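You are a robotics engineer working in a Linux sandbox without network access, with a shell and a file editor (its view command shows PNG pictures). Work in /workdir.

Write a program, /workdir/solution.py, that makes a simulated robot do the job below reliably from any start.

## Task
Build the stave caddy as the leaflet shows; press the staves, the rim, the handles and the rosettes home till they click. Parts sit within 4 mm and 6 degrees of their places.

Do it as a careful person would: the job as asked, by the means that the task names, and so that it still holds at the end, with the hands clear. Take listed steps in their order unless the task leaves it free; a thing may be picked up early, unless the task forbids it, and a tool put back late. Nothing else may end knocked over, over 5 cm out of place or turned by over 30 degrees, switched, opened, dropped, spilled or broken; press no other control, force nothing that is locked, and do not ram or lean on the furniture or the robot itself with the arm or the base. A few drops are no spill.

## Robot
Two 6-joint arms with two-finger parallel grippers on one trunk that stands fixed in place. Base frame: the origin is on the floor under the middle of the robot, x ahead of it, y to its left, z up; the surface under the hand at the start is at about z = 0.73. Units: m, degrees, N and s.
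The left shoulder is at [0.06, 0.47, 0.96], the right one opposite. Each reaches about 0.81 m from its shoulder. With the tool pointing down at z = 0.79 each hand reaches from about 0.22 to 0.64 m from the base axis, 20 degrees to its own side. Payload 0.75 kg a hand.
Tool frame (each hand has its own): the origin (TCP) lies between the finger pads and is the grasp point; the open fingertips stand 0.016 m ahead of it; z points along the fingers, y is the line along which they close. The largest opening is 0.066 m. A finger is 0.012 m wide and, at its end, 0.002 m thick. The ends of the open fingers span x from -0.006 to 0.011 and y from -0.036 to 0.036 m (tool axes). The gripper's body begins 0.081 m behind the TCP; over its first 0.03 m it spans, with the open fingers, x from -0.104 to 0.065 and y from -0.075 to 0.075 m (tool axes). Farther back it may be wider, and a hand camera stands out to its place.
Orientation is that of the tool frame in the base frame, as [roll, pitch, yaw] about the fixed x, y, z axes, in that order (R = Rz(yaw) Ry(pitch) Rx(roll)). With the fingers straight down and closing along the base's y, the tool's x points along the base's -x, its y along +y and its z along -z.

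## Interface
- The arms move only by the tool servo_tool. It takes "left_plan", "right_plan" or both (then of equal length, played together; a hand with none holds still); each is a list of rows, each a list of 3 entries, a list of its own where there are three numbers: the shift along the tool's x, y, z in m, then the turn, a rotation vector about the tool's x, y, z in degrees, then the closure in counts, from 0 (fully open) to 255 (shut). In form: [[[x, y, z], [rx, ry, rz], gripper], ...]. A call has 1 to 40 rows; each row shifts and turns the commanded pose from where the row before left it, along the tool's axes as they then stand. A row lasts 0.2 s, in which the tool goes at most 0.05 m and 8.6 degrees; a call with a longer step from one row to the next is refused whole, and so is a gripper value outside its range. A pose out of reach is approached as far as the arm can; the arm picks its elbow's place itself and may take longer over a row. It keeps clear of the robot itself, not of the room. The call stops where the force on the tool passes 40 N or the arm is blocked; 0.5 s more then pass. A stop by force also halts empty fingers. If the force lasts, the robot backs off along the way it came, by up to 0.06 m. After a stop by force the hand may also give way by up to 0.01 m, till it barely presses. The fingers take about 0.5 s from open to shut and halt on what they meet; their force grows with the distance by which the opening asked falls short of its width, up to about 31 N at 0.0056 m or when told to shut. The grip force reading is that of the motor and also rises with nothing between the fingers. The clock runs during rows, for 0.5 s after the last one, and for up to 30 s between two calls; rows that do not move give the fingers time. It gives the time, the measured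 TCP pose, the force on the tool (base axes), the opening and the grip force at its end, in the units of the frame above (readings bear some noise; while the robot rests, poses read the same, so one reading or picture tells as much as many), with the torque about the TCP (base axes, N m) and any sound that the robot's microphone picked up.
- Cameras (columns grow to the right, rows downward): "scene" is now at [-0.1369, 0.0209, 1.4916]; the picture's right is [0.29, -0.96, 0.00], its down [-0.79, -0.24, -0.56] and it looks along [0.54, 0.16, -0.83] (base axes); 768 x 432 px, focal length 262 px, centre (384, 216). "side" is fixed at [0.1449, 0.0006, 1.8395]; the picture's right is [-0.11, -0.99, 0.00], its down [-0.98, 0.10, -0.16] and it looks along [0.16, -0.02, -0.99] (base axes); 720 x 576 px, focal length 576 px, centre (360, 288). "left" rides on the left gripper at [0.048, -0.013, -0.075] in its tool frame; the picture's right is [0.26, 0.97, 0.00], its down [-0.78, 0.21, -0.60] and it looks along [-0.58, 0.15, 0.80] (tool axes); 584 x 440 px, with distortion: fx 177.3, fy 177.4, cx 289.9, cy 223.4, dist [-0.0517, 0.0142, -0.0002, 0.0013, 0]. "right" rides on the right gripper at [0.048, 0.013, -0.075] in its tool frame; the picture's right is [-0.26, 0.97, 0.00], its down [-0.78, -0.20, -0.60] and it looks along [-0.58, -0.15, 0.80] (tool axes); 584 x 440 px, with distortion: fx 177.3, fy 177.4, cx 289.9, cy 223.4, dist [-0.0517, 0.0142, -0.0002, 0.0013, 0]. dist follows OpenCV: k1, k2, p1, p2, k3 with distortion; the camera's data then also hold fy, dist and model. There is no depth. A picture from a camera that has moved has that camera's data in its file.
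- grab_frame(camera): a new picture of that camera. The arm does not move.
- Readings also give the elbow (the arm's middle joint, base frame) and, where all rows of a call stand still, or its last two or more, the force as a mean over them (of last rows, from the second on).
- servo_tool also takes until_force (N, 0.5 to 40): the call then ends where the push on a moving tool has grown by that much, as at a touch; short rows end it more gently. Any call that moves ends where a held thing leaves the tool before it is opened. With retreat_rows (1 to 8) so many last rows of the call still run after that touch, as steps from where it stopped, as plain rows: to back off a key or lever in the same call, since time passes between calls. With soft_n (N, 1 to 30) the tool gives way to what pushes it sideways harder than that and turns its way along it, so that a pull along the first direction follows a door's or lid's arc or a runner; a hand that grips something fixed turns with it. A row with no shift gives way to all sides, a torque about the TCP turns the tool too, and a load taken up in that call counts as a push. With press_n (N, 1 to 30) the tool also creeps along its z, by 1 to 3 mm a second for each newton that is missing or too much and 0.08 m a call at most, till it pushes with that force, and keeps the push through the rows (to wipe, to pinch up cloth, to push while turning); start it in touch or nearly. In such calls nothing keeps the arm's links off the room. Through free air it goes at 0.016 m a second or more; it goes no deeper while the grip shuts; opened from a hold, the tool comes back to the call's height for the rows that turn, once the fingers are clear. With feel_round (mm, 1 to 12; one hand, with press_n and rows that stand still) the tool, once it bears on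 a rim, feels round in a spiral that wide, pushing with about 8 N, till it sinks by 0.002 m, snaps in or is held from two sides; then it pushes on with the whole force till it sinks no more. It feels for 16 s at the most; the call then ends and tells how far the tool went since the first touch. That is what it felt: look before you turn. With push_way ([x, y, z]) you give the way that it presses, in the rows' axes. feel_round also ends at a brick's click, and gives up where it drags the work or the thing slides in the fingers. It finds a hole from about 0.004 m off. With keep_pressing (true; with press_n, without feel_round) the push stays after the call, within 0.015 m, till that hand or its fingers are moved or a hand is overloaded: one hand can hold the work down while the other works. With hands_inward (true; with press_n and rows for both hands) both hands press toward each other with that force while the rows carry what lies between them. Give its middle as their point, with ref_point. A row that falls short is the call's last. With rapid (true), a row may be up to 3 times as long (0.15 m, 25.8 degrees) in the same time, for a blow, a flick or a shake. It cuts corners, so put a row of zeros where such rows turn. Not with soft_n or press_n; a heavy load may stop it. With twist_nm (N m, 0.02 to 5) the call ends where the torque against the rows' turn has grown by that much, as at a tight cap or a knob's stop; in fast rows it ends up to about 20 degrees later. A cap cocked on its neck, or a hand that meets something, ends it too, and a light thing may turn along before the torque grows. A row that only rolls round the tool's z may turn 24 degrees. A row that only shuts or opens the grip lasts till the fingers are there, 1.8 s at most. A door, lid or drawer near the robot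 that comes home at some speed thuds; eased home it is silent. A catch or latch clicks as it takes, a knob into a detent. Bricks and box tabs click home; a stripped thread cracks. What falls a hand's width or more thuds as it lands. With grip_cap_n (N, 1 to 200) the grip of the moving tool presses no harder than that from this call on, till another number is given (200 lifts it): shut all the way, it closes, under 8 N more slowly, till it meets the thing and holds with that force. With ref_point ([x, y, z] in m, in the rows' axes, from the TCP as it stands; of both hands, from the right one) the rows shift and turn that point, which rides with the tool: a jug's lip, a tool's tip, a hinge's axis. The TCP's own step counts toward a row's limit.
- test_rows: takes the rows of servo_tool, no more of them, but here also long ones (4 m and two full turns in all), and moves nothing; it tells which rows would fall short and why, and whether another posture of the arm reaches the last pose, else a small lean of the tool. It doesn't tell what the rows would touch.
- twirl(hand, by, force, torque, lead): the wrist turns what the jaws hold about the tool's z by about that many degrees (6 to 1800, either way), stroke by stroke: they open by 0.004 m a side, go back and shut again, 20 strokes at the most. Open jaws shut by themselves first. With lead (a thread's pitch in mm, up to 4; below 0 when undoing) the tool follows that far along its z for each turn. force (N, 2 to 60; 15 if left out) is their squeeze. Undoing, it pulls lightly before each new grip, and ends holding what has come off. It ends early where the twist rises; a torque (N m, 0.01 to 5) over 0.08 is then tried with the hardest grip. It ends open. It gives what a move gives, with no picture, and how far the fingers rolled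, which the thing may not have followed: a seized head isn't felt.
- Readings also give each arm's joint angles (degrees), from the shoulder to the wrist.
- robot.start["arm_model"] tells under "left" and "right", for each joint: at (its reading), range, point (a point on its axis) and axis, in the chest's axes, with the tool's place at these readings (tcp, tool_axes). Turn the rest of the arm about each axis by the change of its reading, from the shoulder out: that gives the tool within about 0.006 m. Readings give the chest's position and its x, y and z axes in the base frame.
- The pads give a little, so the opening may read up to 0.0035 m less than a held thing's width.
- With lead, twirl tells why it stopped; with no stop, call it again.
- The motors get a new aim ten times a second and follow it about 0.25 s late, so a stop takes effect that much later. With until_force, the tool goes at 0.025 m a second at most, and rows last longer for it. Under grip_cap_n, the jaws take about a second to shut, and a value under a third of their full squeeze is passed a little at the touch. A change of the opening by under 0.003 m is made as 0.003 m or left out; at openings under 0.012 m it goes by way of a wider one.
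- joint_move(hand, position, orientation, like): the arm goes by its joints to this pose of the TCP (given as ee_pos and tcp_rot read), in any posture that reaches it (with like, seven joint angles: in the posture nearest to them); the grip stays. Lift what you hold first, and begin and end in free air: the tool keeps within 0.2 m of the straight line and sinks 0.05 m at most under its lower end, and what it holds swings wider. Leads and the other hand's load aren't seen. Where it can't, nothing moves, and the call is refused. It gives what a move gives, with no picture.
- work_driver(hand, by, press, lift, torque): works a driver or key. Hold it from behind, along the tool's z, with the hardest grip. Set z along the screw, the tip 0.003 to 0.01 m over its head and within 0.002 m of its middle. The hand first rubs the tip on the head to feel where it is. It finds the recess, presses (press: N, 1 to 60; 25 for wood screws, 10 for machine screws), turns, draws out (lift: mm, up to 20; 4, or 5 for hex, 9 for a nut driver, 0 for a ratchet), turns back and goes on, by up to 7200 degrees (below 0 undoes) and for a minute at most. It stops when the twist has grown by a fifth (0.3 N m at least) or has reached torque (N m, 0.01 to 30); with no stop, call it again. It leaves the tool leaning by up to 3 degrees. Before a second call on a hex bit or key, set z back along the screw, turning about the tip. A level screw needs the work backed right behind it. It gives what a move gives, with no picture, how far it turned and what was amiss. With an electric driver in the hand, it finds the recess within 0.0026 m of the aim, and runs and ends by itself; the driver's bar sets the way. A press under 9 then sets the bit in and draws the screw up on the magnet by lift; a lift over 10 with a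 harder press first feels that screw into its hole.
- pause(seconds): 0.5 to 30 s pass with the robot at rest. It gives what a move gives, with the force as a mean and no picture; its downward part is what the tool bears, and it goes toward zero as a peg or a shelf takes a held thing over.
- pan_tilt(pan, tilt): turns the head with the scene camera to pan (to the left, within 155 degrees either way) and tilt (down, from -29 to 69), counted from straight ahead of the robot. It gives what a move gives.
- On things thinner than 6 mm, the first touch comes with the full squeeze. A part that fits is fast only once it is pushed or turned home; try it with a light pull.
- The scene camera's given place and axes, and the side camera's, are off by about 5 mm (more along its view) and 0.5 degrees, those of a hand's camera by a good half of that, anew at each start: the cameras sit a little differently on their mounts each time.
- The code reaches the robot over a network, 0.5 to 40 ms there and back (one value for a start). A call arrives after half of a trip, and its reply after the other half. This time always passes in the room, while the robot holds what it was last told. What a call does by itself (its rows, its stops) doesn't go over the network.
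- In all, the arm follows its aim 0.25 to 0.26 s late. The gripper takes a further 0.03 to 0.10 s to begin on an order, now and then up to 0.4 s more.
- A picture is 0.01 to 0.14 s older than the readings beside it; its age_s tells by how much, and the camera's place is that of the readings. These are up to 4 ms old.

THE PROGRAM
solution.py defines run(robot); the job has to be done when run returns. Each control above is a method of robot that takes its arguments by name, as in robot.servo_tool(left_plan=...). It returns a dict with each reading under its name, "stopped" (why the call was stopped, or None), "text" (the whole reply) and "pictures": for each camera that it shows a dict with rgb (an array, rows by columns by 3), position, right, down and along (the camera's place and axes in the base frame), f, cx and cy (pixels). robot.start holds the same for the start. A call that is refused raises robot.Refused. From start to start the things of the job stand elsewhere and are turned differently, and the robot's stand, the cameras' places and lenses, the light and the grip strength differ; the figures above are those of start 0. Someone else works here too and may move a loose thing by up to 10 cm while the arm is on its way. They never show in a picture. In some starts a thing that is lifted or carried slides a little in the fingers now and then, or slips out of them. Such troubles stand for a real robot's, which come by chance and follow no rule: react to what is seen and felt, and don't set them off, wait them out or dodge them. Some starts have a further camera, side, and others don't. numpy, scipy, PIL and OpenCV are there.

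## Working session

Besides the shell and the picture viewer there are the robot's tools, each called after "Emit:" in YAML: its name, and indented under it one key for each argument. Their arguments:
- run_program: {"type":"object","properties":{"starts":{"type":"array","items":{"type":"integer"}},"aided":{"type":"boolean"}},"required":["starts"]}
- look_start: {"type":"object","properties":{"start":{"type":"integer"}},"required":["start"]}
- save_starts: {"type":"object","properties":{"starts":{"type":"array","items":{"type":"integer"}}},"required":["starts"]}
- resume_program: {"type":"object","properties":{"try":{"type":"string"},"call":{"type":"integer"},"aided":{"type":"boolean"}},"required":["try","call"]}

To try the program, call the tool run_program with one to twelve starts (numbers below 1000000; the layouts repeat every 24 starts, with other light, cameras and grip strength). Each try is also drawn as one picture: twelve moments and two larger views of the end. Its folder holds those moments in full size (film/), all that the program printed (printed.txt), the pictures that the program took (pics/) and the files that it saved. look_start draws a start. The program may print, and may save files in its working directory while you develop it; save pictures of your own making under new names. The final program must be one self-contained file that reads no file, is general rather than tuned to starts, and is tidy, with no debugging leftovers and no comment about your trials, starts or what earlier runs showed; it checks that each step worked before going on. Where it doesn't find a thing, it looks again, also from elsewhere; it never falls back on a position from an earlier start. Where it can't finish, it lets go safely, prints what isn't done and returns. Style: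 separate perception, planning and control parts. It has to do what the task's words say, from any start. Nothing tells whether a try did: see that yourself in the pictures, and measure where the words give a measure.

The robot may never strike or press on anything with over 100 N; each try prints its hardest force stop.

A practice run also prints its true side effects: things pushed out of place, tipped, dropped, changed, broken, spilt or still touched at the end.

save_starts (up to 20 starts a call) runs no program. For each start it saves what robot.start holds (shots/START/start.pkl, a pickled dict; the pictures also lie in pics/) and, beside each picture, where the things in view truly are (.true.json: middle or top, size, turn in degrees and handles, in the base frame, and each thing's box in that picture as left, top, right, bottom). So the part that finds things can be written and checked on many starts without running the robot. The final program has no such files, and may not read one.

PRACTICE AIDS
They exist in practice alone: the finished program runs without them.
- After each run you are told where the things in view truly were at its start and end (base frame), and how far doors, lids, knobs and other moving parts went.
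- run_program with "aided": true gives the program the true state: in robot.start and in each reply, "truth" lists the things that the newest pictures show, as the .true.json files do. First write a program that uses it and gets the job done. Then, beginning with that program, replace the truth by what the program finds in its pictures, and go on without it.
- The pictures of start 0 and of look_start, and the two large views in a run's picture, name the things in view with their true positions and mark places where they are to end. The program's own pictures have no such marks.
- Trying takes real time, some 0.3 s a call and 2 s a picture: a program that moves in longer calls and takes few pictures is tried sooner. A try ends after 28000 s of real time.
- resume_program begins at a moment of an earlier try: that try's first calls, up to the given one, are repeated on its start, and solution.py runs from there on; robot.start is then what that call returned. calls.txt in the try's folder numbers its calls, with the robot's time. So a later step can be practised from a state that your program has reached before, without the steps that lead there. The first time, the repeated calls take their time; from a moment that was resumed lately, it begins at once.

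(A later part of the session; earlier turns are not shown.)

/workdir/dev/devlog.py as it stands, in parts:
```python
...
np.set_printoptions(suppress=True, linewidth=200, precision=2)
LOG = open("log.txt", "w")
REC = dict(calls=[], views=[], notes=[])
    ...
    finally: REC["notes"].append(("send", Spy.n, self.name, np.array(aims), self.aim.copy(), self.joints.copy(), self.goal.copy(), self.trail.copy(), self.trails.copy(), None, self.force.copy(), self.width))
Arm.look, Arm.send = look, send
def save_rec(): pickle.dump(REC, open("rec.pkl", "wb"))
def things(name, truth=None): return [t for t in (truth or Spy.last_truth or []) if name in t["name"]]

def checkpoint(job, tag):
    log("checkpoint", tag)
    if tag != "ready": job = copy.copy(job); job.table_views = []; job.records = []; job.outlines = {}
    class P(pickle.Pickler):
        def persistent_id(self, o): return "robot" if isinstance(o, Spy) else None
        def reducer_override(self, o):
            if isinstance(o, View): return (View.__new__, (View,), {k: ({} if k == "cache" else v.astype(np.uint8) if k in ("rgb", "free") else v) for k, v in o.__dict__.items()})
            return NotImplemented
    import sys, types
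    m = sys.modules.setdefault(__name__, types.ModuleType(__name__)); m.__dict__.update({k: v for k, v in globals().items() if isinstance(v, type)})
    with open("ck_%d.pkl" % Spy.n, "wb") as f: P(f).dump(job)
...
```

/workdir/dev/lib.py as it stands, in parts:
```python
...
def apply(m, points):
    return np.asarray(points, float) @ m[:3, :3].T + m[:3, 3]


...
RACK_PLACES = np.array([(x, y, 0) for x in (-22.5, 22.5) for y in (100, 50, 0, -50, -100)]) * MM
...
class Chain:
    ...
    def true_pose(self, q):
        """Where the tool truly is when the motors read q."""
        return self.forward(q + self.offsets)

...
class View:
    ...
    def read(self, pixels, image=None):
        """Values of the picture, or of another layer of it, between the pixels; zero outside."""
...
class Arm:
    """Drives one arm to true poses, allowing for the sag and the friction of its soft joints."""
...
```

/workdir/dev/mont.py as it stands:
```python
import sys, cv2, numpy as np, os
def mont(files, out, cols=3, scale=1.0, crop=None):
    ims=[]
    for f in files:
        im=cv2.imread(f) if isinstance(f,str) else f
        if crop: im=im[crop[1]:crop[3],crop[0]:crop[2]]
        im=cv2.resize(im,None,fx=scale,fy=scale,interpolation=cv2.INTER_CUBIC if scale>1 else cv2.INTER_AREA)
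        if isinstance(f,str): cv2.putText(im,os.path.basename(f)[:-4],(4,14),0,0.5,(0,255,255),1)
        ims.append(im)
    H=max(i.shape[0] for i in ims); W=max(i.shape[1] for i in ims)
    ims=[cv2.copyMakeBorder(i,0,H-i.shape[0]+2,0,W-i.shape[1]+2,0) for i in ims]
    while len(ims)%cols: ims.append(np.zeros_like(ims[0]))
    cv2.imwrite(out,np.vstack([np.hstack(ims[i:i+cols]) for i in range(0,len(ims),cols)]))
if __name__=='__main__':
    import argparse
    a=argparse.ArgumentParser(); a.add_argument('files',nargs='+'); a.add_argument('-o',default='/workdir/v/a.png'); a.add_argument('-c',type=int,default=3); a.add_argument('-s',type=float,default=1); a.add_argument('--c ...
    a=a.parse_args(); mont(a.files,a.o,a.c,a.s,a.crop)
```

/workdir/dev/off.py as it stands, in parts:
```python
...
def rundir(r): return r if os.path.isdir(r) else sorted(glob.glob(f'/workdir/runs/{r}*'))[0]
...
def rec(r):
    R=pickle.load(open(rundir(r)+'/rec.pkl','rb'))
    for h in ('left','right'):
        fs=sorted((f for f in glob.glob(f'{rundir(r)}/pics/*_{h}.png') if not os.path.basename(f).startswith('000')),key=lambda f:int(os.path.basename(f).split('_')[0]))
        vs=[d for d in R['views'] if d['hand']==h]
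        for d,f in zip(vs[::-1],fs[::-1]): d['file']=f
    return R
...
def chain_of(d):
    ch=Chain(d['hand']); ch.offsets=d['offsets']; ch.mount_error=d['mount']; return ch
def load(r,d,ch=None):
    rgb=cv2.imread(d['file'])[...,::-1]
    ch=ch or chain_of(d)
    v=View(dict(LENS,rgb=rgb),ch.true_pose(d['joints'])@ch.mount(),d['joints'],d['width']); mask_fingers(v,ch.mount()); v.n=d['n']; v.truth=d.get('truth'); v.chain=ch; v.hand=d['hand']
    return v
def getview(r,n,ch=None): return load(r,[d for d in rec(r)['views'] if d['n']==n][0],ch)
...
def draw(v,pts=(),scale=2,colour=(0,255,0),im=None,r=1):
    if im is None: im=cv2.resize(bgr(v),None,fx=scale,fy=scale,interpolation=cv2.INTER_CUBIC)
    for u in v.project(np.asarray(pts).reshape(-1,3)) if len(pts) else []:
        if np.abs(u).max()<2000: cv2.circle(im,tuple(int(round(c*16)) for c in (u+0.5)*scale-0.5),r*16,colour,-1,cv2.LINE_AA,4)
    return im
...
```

Emit:
run_program:
  starts: [0,23]
  aided: true

```text
start 0: the program ran to its end; ended at 170 s after 101 calls; force stops 0; side effects: none; picture: runs/018_start0/film.png
truly, at the start (base frame, m): drilled caddy base middle [0.343, 0.019, 0.739], turned -5.0 degrees; lining pad middle [0.28, -0.36, 0.745], turned -90.0 degrees; plaited band middle [0.466, 0.233, 0.747], turned -86.0 degrees; plaited band middle [0.296, 0.382, 0.747], turned -86.0 degrees; plaited band middle [0.456, 0.393, 0.747], turned -86.0 degrees; plaited band middle [0.307, 0.223, 0.747], turned -86.0 degrees; wooden stave middle [0.475, -0.175, 0.786], turned -90.0 degrees; wooden stave middle [0.475, -0.225, 0.786], turned -90.0 degrees; wooden stave middle [0.475, -0.275, 0.786], turned -90.0 degrees; wooden stave middle [0.475, -0.325, 0.786], turned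 -90.0 degrees; wooden stave middle [0.475, -0.375, 0.786], turned -90.0 degrees; wooden stave middle [0.52, -0.175, 0.786], turned -90.0 degrees; wooden stave middle [0.52, -0.225, 0.786], turned -90.0 degrees; wooden stave middle [0.52, -0.275, 0.786], turned -90.0 degrees; wooden stave middle [0.52, -0.325, 0.786], turned -90.0 degrees; wooden stave middle [0.52, -0.375, 0.786], turned -90.0 degrees
truly, at the end (base frame, m): drilled caddy base middle [0.313, -0.015, 0.739], turned -9.0 degrees; lining pad middle [0.311, -0.016, 0.755], turned 171.0 degrees; plaited band middle [0.466, 0.233, 0.747], turned -86.0 degrees; plaited band middle [0.296, 0.382, 0.747], turned -86.0 degrees; plaited band middle [0.456, 0.393, 0.747], turned -86.0 degrees; plaited band middle [0.307, 0.223, 0.747], turned -86.0 degrees; wooden stave middle [0.475, -0.175, 0.786], turned -90.0 degrees; wooden stave middle [0.475, -0.225, 0.786], turned -90.0 degrees; wooden stave middle [0.475, -0.275, 0.786], turned -90.0 degrees; wooden stave middle [0.475, -0.325, 0.786], turned -90.0 degrees; wooden stave middle [0.475, -0.375, 0.786], turned -90.0 degrees; wooden stave middle [0.52, -0.175, 0.786], turned -90.0 degrees; wooden stave middle [0.52, -0.225, 0.786], turned -90.0 degrees; wooden stave middle [0.52, -0.275, 0.786], turned -90.0 degrees; wooden stave middle [0.52, -0.325, 0.786], turned -90.0 degrees; wooden stave middle [0.52, -0.375, 0.786], turned -90.0 degrees
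~^^^^^^^^^^^^^^^^^^^^^
  File "solution.py", line 984, in send
    raise Trouble("the %s arm was stopped: %s" % (self.name, self.reply["stopped"]))
<run_path>.Trouble: the right arm was stopped: stopped in row 20 (right hand): the held thing left the tool; the commanded pose is now the measured one

start 23: the program ran to its end; ended at 197 s after 122 calls; force stops 0; side effects: none; picture: runs/018_start23/film.png
truly, at the start (base frame, m): drilled caddy base middle [0.563, -0.001, 0.739], turned 15.0 degrees; lining pad middle [0.449, -0.475, 0.745], turned 132.0 degrees; plaited band middle [0.594, 0.187, 0.747], turned -3.0 degrees; plaited band middle [0.41, 0.345, 0.747], turned -90.0 degrees; plaited band middle [0.641, 0.336, 0.747], turned -2.0 degrees; plaited band middle [0.41, 0.185, 0.747], turned -90.0 degrees; wooden stave middle [0.555, -0.234, 0.786], turned -82.0 degrees; wooden stave middle [0.562, -0.284, 0.786], turned -82.0 degrees; wooden stave middle [0.569, -0.333, 0.786], turned -82.0 degrees; wooden stave middle [0.575, -0.383, 0.786], turned -82.0 degrees; wooden stave middle [0.582, -0.433, 0.786], turned -82.0 degrees; wooden stave middle [0.6, -0.228, 0.786], turned -82.0 degrees; wooden stave middle [0.606, -0.278, 0.786], turned -82.0 degrees; wooden stave middle [0.613, -0.327, 0.786], turned -82.0 degrees; wooden stave middle [0.62, -0.377, 0.786], turned -82.0 degrees; wooden stave middle [0.626, -0.427, 0.786], turned -82.0 degrees
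truly, at the end (base frame, m): drilled caddy base middle [0.353, -0.014, 0.739], turned -1.0 degrees; lining pad middle [0.353, -0.014, 0.755], turned -1.0 degrees; plaited band middle [0.594, 0.187, 0.747], turned -3.0 degrees; plaited band middle [0.41, 0.345, 0.747], turned -90.0 degrees; plaited band middle [0.641, 0.336, 0.747], turned -2.0 degrees; plaited band middle [0.41, 0.185, 0.747], turned -90.0 degrees; wooden stave middle [0.555, -0.234, 0.786], turned -82.0 degrees; wooden stave middle [0.562, -0.284, 0.786], turned -82.0 degrees; wooden stave middle [0.569, -0.333, 0.786], turned -82.0 degrees; wooden stave middle [0.575, -0.383, 0.786], turned -82.0 degrees; wooden stave middle [0.582, -0.433, 0.786], turned -82.0 degrees; wooden stave middle [0.6, -0.228, 0.786], turned -82.0 degrees; wooden stave middle [0.606, -0.278, 0.786], turned -82.0 degrees; wooden stave middle [0.613, -0.327, 0.786], turned -82.0 degrees; wooden stave middle [0.62, -0.377, 0.786], turned -82.0 degrees; wooden stave middle [0.626, -0.427, 0.786], turned -82.0 degrees
 run
    try: f(robot)
         ~^^^^^^^
  File "solution.py", line 1647, in run
    job.set_stave(); checkpoint(job, "stave")
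    ~~~~~~~~~~~~~^^
  File "solution.py", line 1502, in set_stave
    raise Trouble("a stave is missing from the rack")
<run_path>.Trouble: a stave is missing from the rack
```

```bash
cd /workdir/runs; cat 018_start0/log.txt | cut -c1-260 | head -40; echo; cat 018_start23/log.txt | cut -c1-260 | head -40
```

```text
[32] rack [ 0.5  -0.26] [0.6  0.63 0.58 0.52 0.38 0.58 0.66 0.68 0.67 0.55]
[49] checkpoint ready
[49] [-2.23 -0.34  0.43  2.39  3.39 -1.61] [ 2.17 -1.42 -5.97 -0.16  0.01  0.08]
[49] [-1.01 -0.29 -0.41  4.68 -0.45  3.  ] [ 0.33 -0.36 -5.76 -0.15  0.15 -0.07]
[49] spot [ 0.31 -0.02] [ 0.4  -0.02]
[49] base [0.35 0.02] -3.648
[49] haul 0.057 1.0 139.0
[63] base [ 0.32 -0.01] -7.878
[64] checkpoint centred
[70] pad grip 0.962 0.0 [ 0.   0.  19.6]
[72] pad again [ 0.34 -0.46]
[75] pad width 0.057 30.2 [-0.51 -0.09 -0.63]
[101]    >> stopped in row 20 (right hand): the held thing left the tool; the commanded pose is now the measured one
[101] Traceback (most recent call last):
  File "solution.py", line 1633, in run
    try: f(robot)
         ~^^^^^^^
  File "solution.py", line 1645, in run
    job.lay_pad(); checkpoint(job, "pad")
    ~~~~~~~~~~~^^
  File "solution.py", line 1440, in lay_pad
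    self.carry_pad(arm, pad)
    ~~~~~~~~~~~~~~^^^^^^^^^^
  File "solution.py", line 1481, in carry_pad
    arm.travel(shifted(base @ grip, 5 * MM * UP), BASE_TOP + 0.06)
    ~~~~~~~~~~^^^^^^^^^^^^^^^^^^^^^^^^^^^^^^^^^^^^^^^^^^^^^^^^^^^^
  File "solution.py", line 1023, in travel
    self.move(start, *over, end, tool)
    ~~~~~~~~~^^^^^^^^^^^^^^^^^^^^^^^^^
  File "solution.py", line 1006, in move
    self.send(self.aims_along(waypoints, stride), rest)
    ~~~~~~~~~^^^^^^^^^^^^^^^^^^^^^^^^^^^^^^^^^^^^^^^^^^
  File "solution.py", line 1591, in send
    try: _send(self, aims, *a, **k)
         ~~~~~^^^^^^^^^^^^^^^^^^^^^
  File "solution.py", line 984, in send
    raise Trouble("the %s arm was stopped: %s" % (self.name, self.reply["stopped"]))
<run_path>.Trouble: the right arm was stopped: stopped in row 20 (right hand): the held thing left the tool; the commanded pose is now the measured one


[32] rack [ 0.58 -0.32] [0.45 0.6  0.58 0.54 0.43 0.51 0.6  0.56 0.61 0.63]
[49] checkpoint ready
[49] [ 1.36  0.23 -0.33 -2.84 -0.5   0.62] [ 1.39  0.54 -1.44  0.    0.01 -0.04]
[49] [-1.99 -0.09  0.05  4.08  1.31 -2.4 ] [-4.85 -0.54  3.41 -0.32 -0.35 -0.12]
[49] spot [ 0.35 -0.02] [ 0.44 -0.02]
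[49] base [ 0.56 -0.  ] 14.603
[49] haul 0.056 0.742 144.0
[70] base [ 0.35 -0.01] -1.36
[71] checkpoint centred
[77] pad grip 0.81 0.0 [-12.    0.   19.6]
[79] pad again [-0.24  0.65]
[85] pad width 0.057 22.7 [-0.25  1.77  2.91]
[119] pad on base [-0.03  0.11] -0.174 1.0
[119] checkpoint pad
[119] stave 0 hole 0 1.0 15.0
[122] racked [ 5.86 -7.28  0.  ] 0.393
[122] Traceback (most recent call last):
  File "solution.py", line 1633, in run
    try: f(robot)
         ~^^^^^^^
  File "solution.py", line 1647, in run
    job.set_stave(); checkpoint(job, "stave")
    ~~~~~~~~~~~~~^^
  File "solution.py", line 1502, in set_stave
    raise Trouble("a stave is missing from the rack")
<run_path>.Trouble: a stave is missing from the rack
```

```bash
cd /workdir/runs; tail -32 018_start0/calls.txt | cut -c1-100; ls 018_start0/pics | grep png | tail -18 | tr '\n' ' '; cd /workdir/dev; python mont.py $(ls ../runs/018_start0/pics/*right.png | tail -14 | head -6) $(ls ../runs/018_start23/pics/*right.png | tail -3) -c 3 -s 0.9
```

```text
70 116.3 s grab_frame
71 122.0 s servo_tool
72 122.0 s grab_frame
73 124.0 s servo_tool
74 126.0 s servo_tool
75 127.5 s servo_tool
76 129.7 s servo_tool
77 135.2 s servo_tool
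78 135.3 s grab_frame
79 139.2 s servo_tool
80 139.3 s grab_frame
81 141.7 s servo_tool
82 141.7 s grab_frame
83 144.1 s servo_tool
84 144.1 s grab_frame
85 146.5 s servo_tool
86 146.5 s grab_frame
87 149.8 s servo_tool
88 149.8 s grab_frame
89 152.2 s servo_tool
90 152.3 s grab_frame
91 154.7 s servo_tool
92 154.7 s grab_frame
93 157.9 s servo_tool
94 157.9 s grab_frame
95 160.7 s servo_tool
96 160.7 s grab_frame
97 162.7 s servo_tool
98 162.7 s grab_frame
99 165.3 s servo_tool
100 165.4 s grab_frame
101 170.1 s servo_tool
061_left.png 080_left.png 084_right.png 086_right.png 088_right.png 091_right.png 099_right.png 101_right.png 103_right.png 106_right.png 108_right.png 110_right.png 113_right.png 115_right.png 117_right.png 120_right.png 122_right.png 124_right.png 
```

View /workdir/v/a.png

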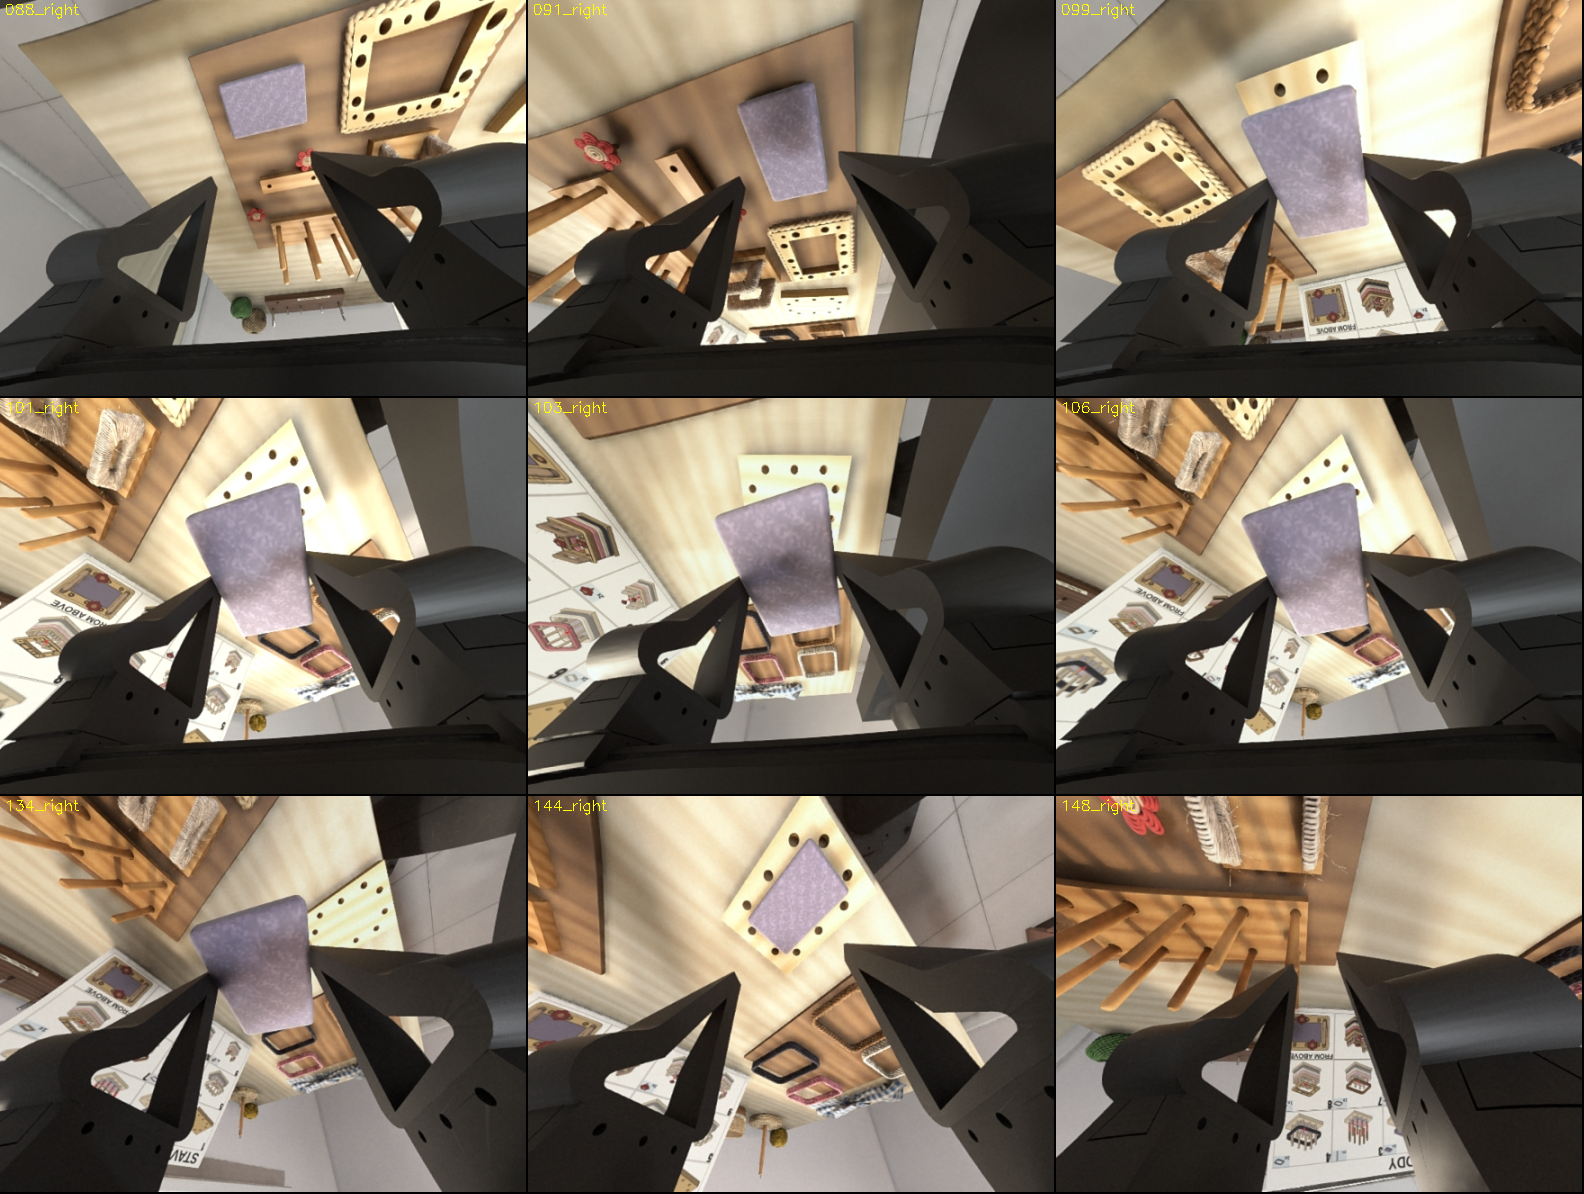

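```bash
cd /workdir/dev; cat > q.py <<'E'
from off import *
R=rec('018_start0')
for c in R['calls'][72:]:
    if c[1]!='grab_frame': print(c[0],c[3]['right_ee_pos'],c[3]['right_tcp_rot'],c[3]['right_width'],c[3]['right_finger_force'],c[3]['right_wrist_force'],c[3].get('heard'))
n=[x for x in R['notes'] if x[1]==101][0]
ch=chain_of(R['views'][-1])
print([np.round(ch.true_pose(a)[:3,3]*1000) for a in n[3]])
print(ch.true_pose(n[5])[:3,3])
E
python q.py; python mont.py $(ls ../runs/018_start0/pics/*right.png | tail -6) -c 3 -s 0.7
```

```text
73 [0.2812, -0.3603, 0.7737] [180.0, -2.4, -81.7] 0.066 0.0 [0.7, 0.0, 1.4] None
74 [0.28, -0.3602, 0.755] [179.5, -2.1, -82.0] 0.066 0.1 [0.7, 0.0, 1.1] None
75 [0.2807, -0.3602, 0.7548] [179.7, -2.1, -81.8] 0.0569 30.2 [0.1, 1.8, 9.6] None
76 [0.2841, -0.3595, 0.7761] [179.7, -2.3, -82.1] 0.0569 30.6 [-0.8, -0.7, -2.7] None
77 [0.3175, -0.0167, 0.8221] [-177.2, 3.5, 177.0] 0.0569 30.6 [0.0, 0.5, 1.2] None
79 [0.3417, -0.0006, 0.9135] [-175.6, -1.6, -114.8] 0.0569 29.4 [-2.5, -4.8, -0.5] None
81 [0.3287, 0.0096, 0.9125] [-177.0, -4.0, -79.5] 0.0569 29.8 [-2.5, -5.6, -0.9] None
83 [0.3387, -0.0047, 0.9549] [-175.5, -1.3, -115.2] 0.0569 30.8 [0.9, 0.8, -1.6] None
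85 [0.4125, -0.0322, 0.9511] [-177.3, 4.6, -152.2] 0.0569 29.8 [-2.0, -2.3, -1.6] None
87 [0.3114, 0.064, 0.9512] [-170.8, 7.6, -84.5] 0.0569 29.6 [-1.4, -2.5, 0.6] None
89 [0.342, -0.1106, 0.955] [-175.5, -1.8, -120.1] 0.0569 30.6 [2.6, 2.3, -1.1] None
91 [0.4454, -0.0353, 0.9514] [-178.9, 8.0, -155.0] 0.0569 29.9 [-4.8, -5.0, -1.0] None
93 [0.3363, 0.0135, 0.9523] [-176.5, -3.4, -90.6] 0.0569 30.1 [-3.9, -5.9, -1.1] None
95 [0.5205, -0.0561, 0.9448] [-174.2, 18.2, -130.7] 0.0569 30.3 [-4.5, -4.3, -1.3] None
97 [0.4206, 0.0493, 0.9408] [175.6, 18.2, -149.0] 0.0569 30.3 [-2.7, -5.6, -0.3] None
99 [0.4613, -0.1162, 0.9533] [-176.7, -3.4, -108.7] 0.0569 30.0 [4.5, 3.7, 0.2] None
101 [0.315, -0.0156, 0.7749] [-177.0, 3.4, 177.6] 0.0523 0.2 [-0.7, -2.7, 0.7] None
[array([ 460., -110.,  977.]), array([ 449., -101.,  968.]), array([439., -94., 958.]), array([430., -87., 948.]), array([420., -80., 938.]), array([411., -73., 928.]), array([400., -67., 904.]), array([391., -61., 894.]), array([381., -54., 884.]), array([371., -47., 874.]), array([362., -41., 864.]), array([352., -34., 854.]), array([342., -27., 844.]), array([333., -21., 834.]), array([323., -14., 824.]), array([313.,  -7., 814.]), array([314.,  -7., 778.])]
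[ 0.31 -0.01  0.78]
```

View /workdir/v/a.png

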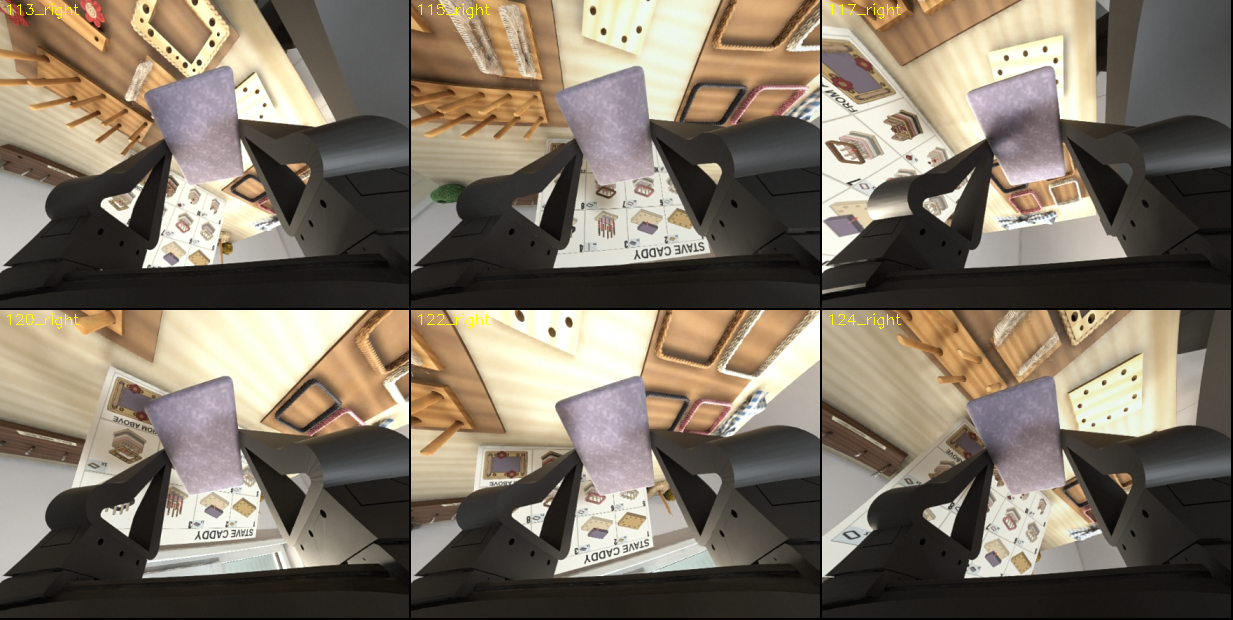

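```bash
cd /workdir/dev; cat > q.py <<'E'
from off import *
import lib,sys
exec(open('devlog.py').read().split('def checkpoint')[0].replace('open("log.txt", "w")','sys.stdout').replace('Arm.look, Arm.send = look, send',''))
class U(pickle.Unpickler):
    def persistent_load(self,i): return None
    def find_class(self,m,n): return getattr(lib,n) if hasattr(lib,n) and isinstance(getattr(lib,n),type) and not m.startswith(('numpy','scipy')) else super().find_class(m,n)
for r in ('018_start0','018_start23'):
    j=U(open(glob.glob(rundir(r)+'/ck_49.pkl')[0],'rb')).load()
    R=rec(r)
    T=[t['middle'] for d in R['views'] for t in things('stave',d['truth'])]
    T=np.unique(np.round(T,4),axis=0)
    P=apply(j.places['rack'],RACK_PLACES)
    print([ (P[k,:2]-T[np.linalg.norm(T[:,:2]-P[k,:2],axis=1).argmin(),:2])*1000 for k in (0,4,5,9)])
v=getview('018_start23',122)
foot=P[0]; t=T[np.linalg.norm(T[:,:2]-P[0,:2],axis=1).argmin()]
im=draw(v,np.linspace(foot,foot+[0,0,.096],10),3); draw(v,np.linspace(t-[0,0,.048],t+[0,0,.048],10),3,(255,0,0),im)
cv2.imwrite('/workdir/v/a.png',im[350:900,500:1100])
E
python q.py
```

```text
Traceback (most recent call last):
  File "/workdir/dev/q.py", line 10, in <module>
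    T=[t['middle'] for d in R['views'] for t in things('stave',d['truth'])]
       ~^^^^^^^^^^
KeyError: 'middle'
```

View /workdir/v/a.png

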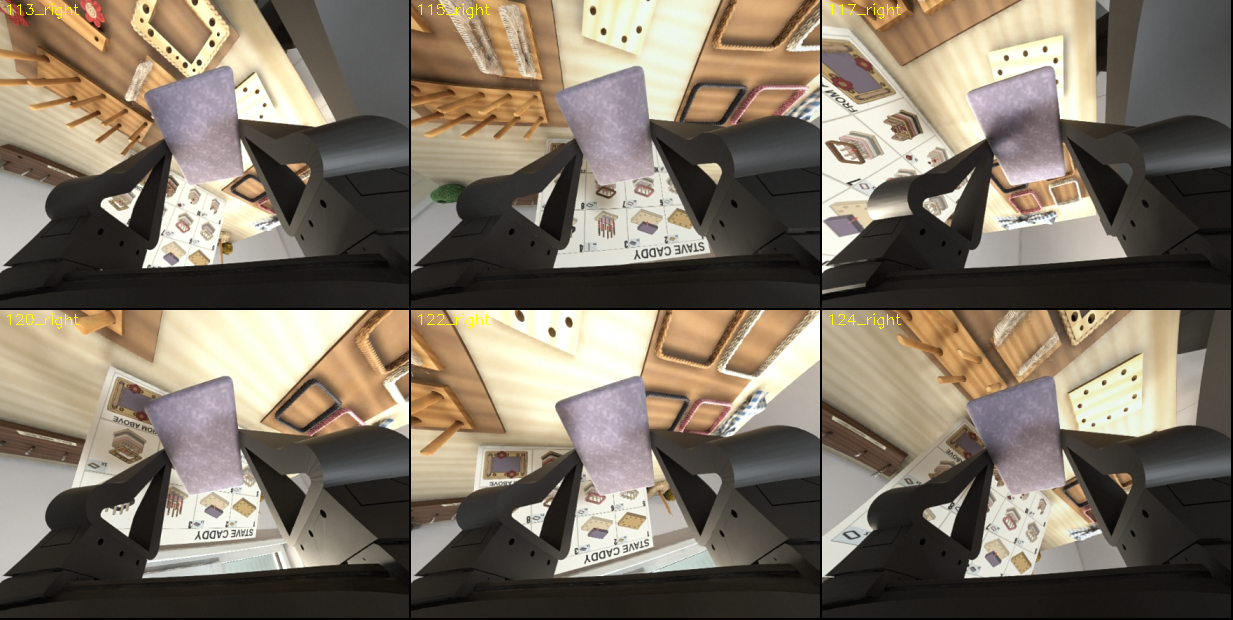

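```bash
cd /workdir/dev; cat >> off.py <<'E'
import lib as _lib
class _U(pickle.Unpickler):
    def persistent_load(self,i): return None
    def find_class(self,m,n): return getattr(_lib,n) if hasattr(_lib,n) and isinstance(getattr(_lib,n),type) and not m.startswith(('numpy','scipy')) else super().find_class(m,n)
def ck(r,n): return _U(open(rundir(r)+'/ck_%d.pkl'%n,'rb')).load()
E
python -c "
from off import *
print(things('stave',rec('018_start23')['views'][-1]['truth'])[0])"
```

```text
{'name': 'wooden stave', 'centre': [0.555, -0.234, 0.786], 'size': [0.009, 0.009, 0.096], 'yaw': -82.0, 'tilt': 0, 'foot_top_z': [0.738, 0.834]}
```

```bash
cd /workdir/dev; cat > q.py <<'E'
from off import *
for r in ('018_start0','018_start23'):
    j=ck(r,49)
    R=rec(r)
    T=[t['centre'] for d in R['views'] for t in things('wooden stave',d['truth'])]
    T=np.unique(np.round(T,4),axis=0)
    P=apply(j.places['rack'],RACK_PLACES)
    print([ (P[k,:2]-T[np.linalg.norm(T[:,:2]-P[k,:2],axis=1).argmin(),:2])*1000 for k in (0,4,5,9)])
v=getview('018_start23',122)
foot=P[0]; t=T[np.linalg.norm(T[:,:2]-P[0,:2],axis=1).argmin()]
im=draw(v,np.linspace(foot,foot+[0,0,.096],10),3); draw(v,np.linspace(t-[0,0,.048],t+[0,0,.048],10),3,(255,0,0),im)
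cv2.imwrite('/workdir/v/a.png',im[330:800,600:1100])
E
python q.py
```

```text
[array([-1.78, 14.1 ]), array([ 1.62, 14.13]), array([-1.78, 14.87]), array([ 1.62, 14.9 ])]
[array([-11.09,  13.34]), array([-5.77, 14.97]), array([-11.68,  14.61]), array([-5.36, 16.24])]
```

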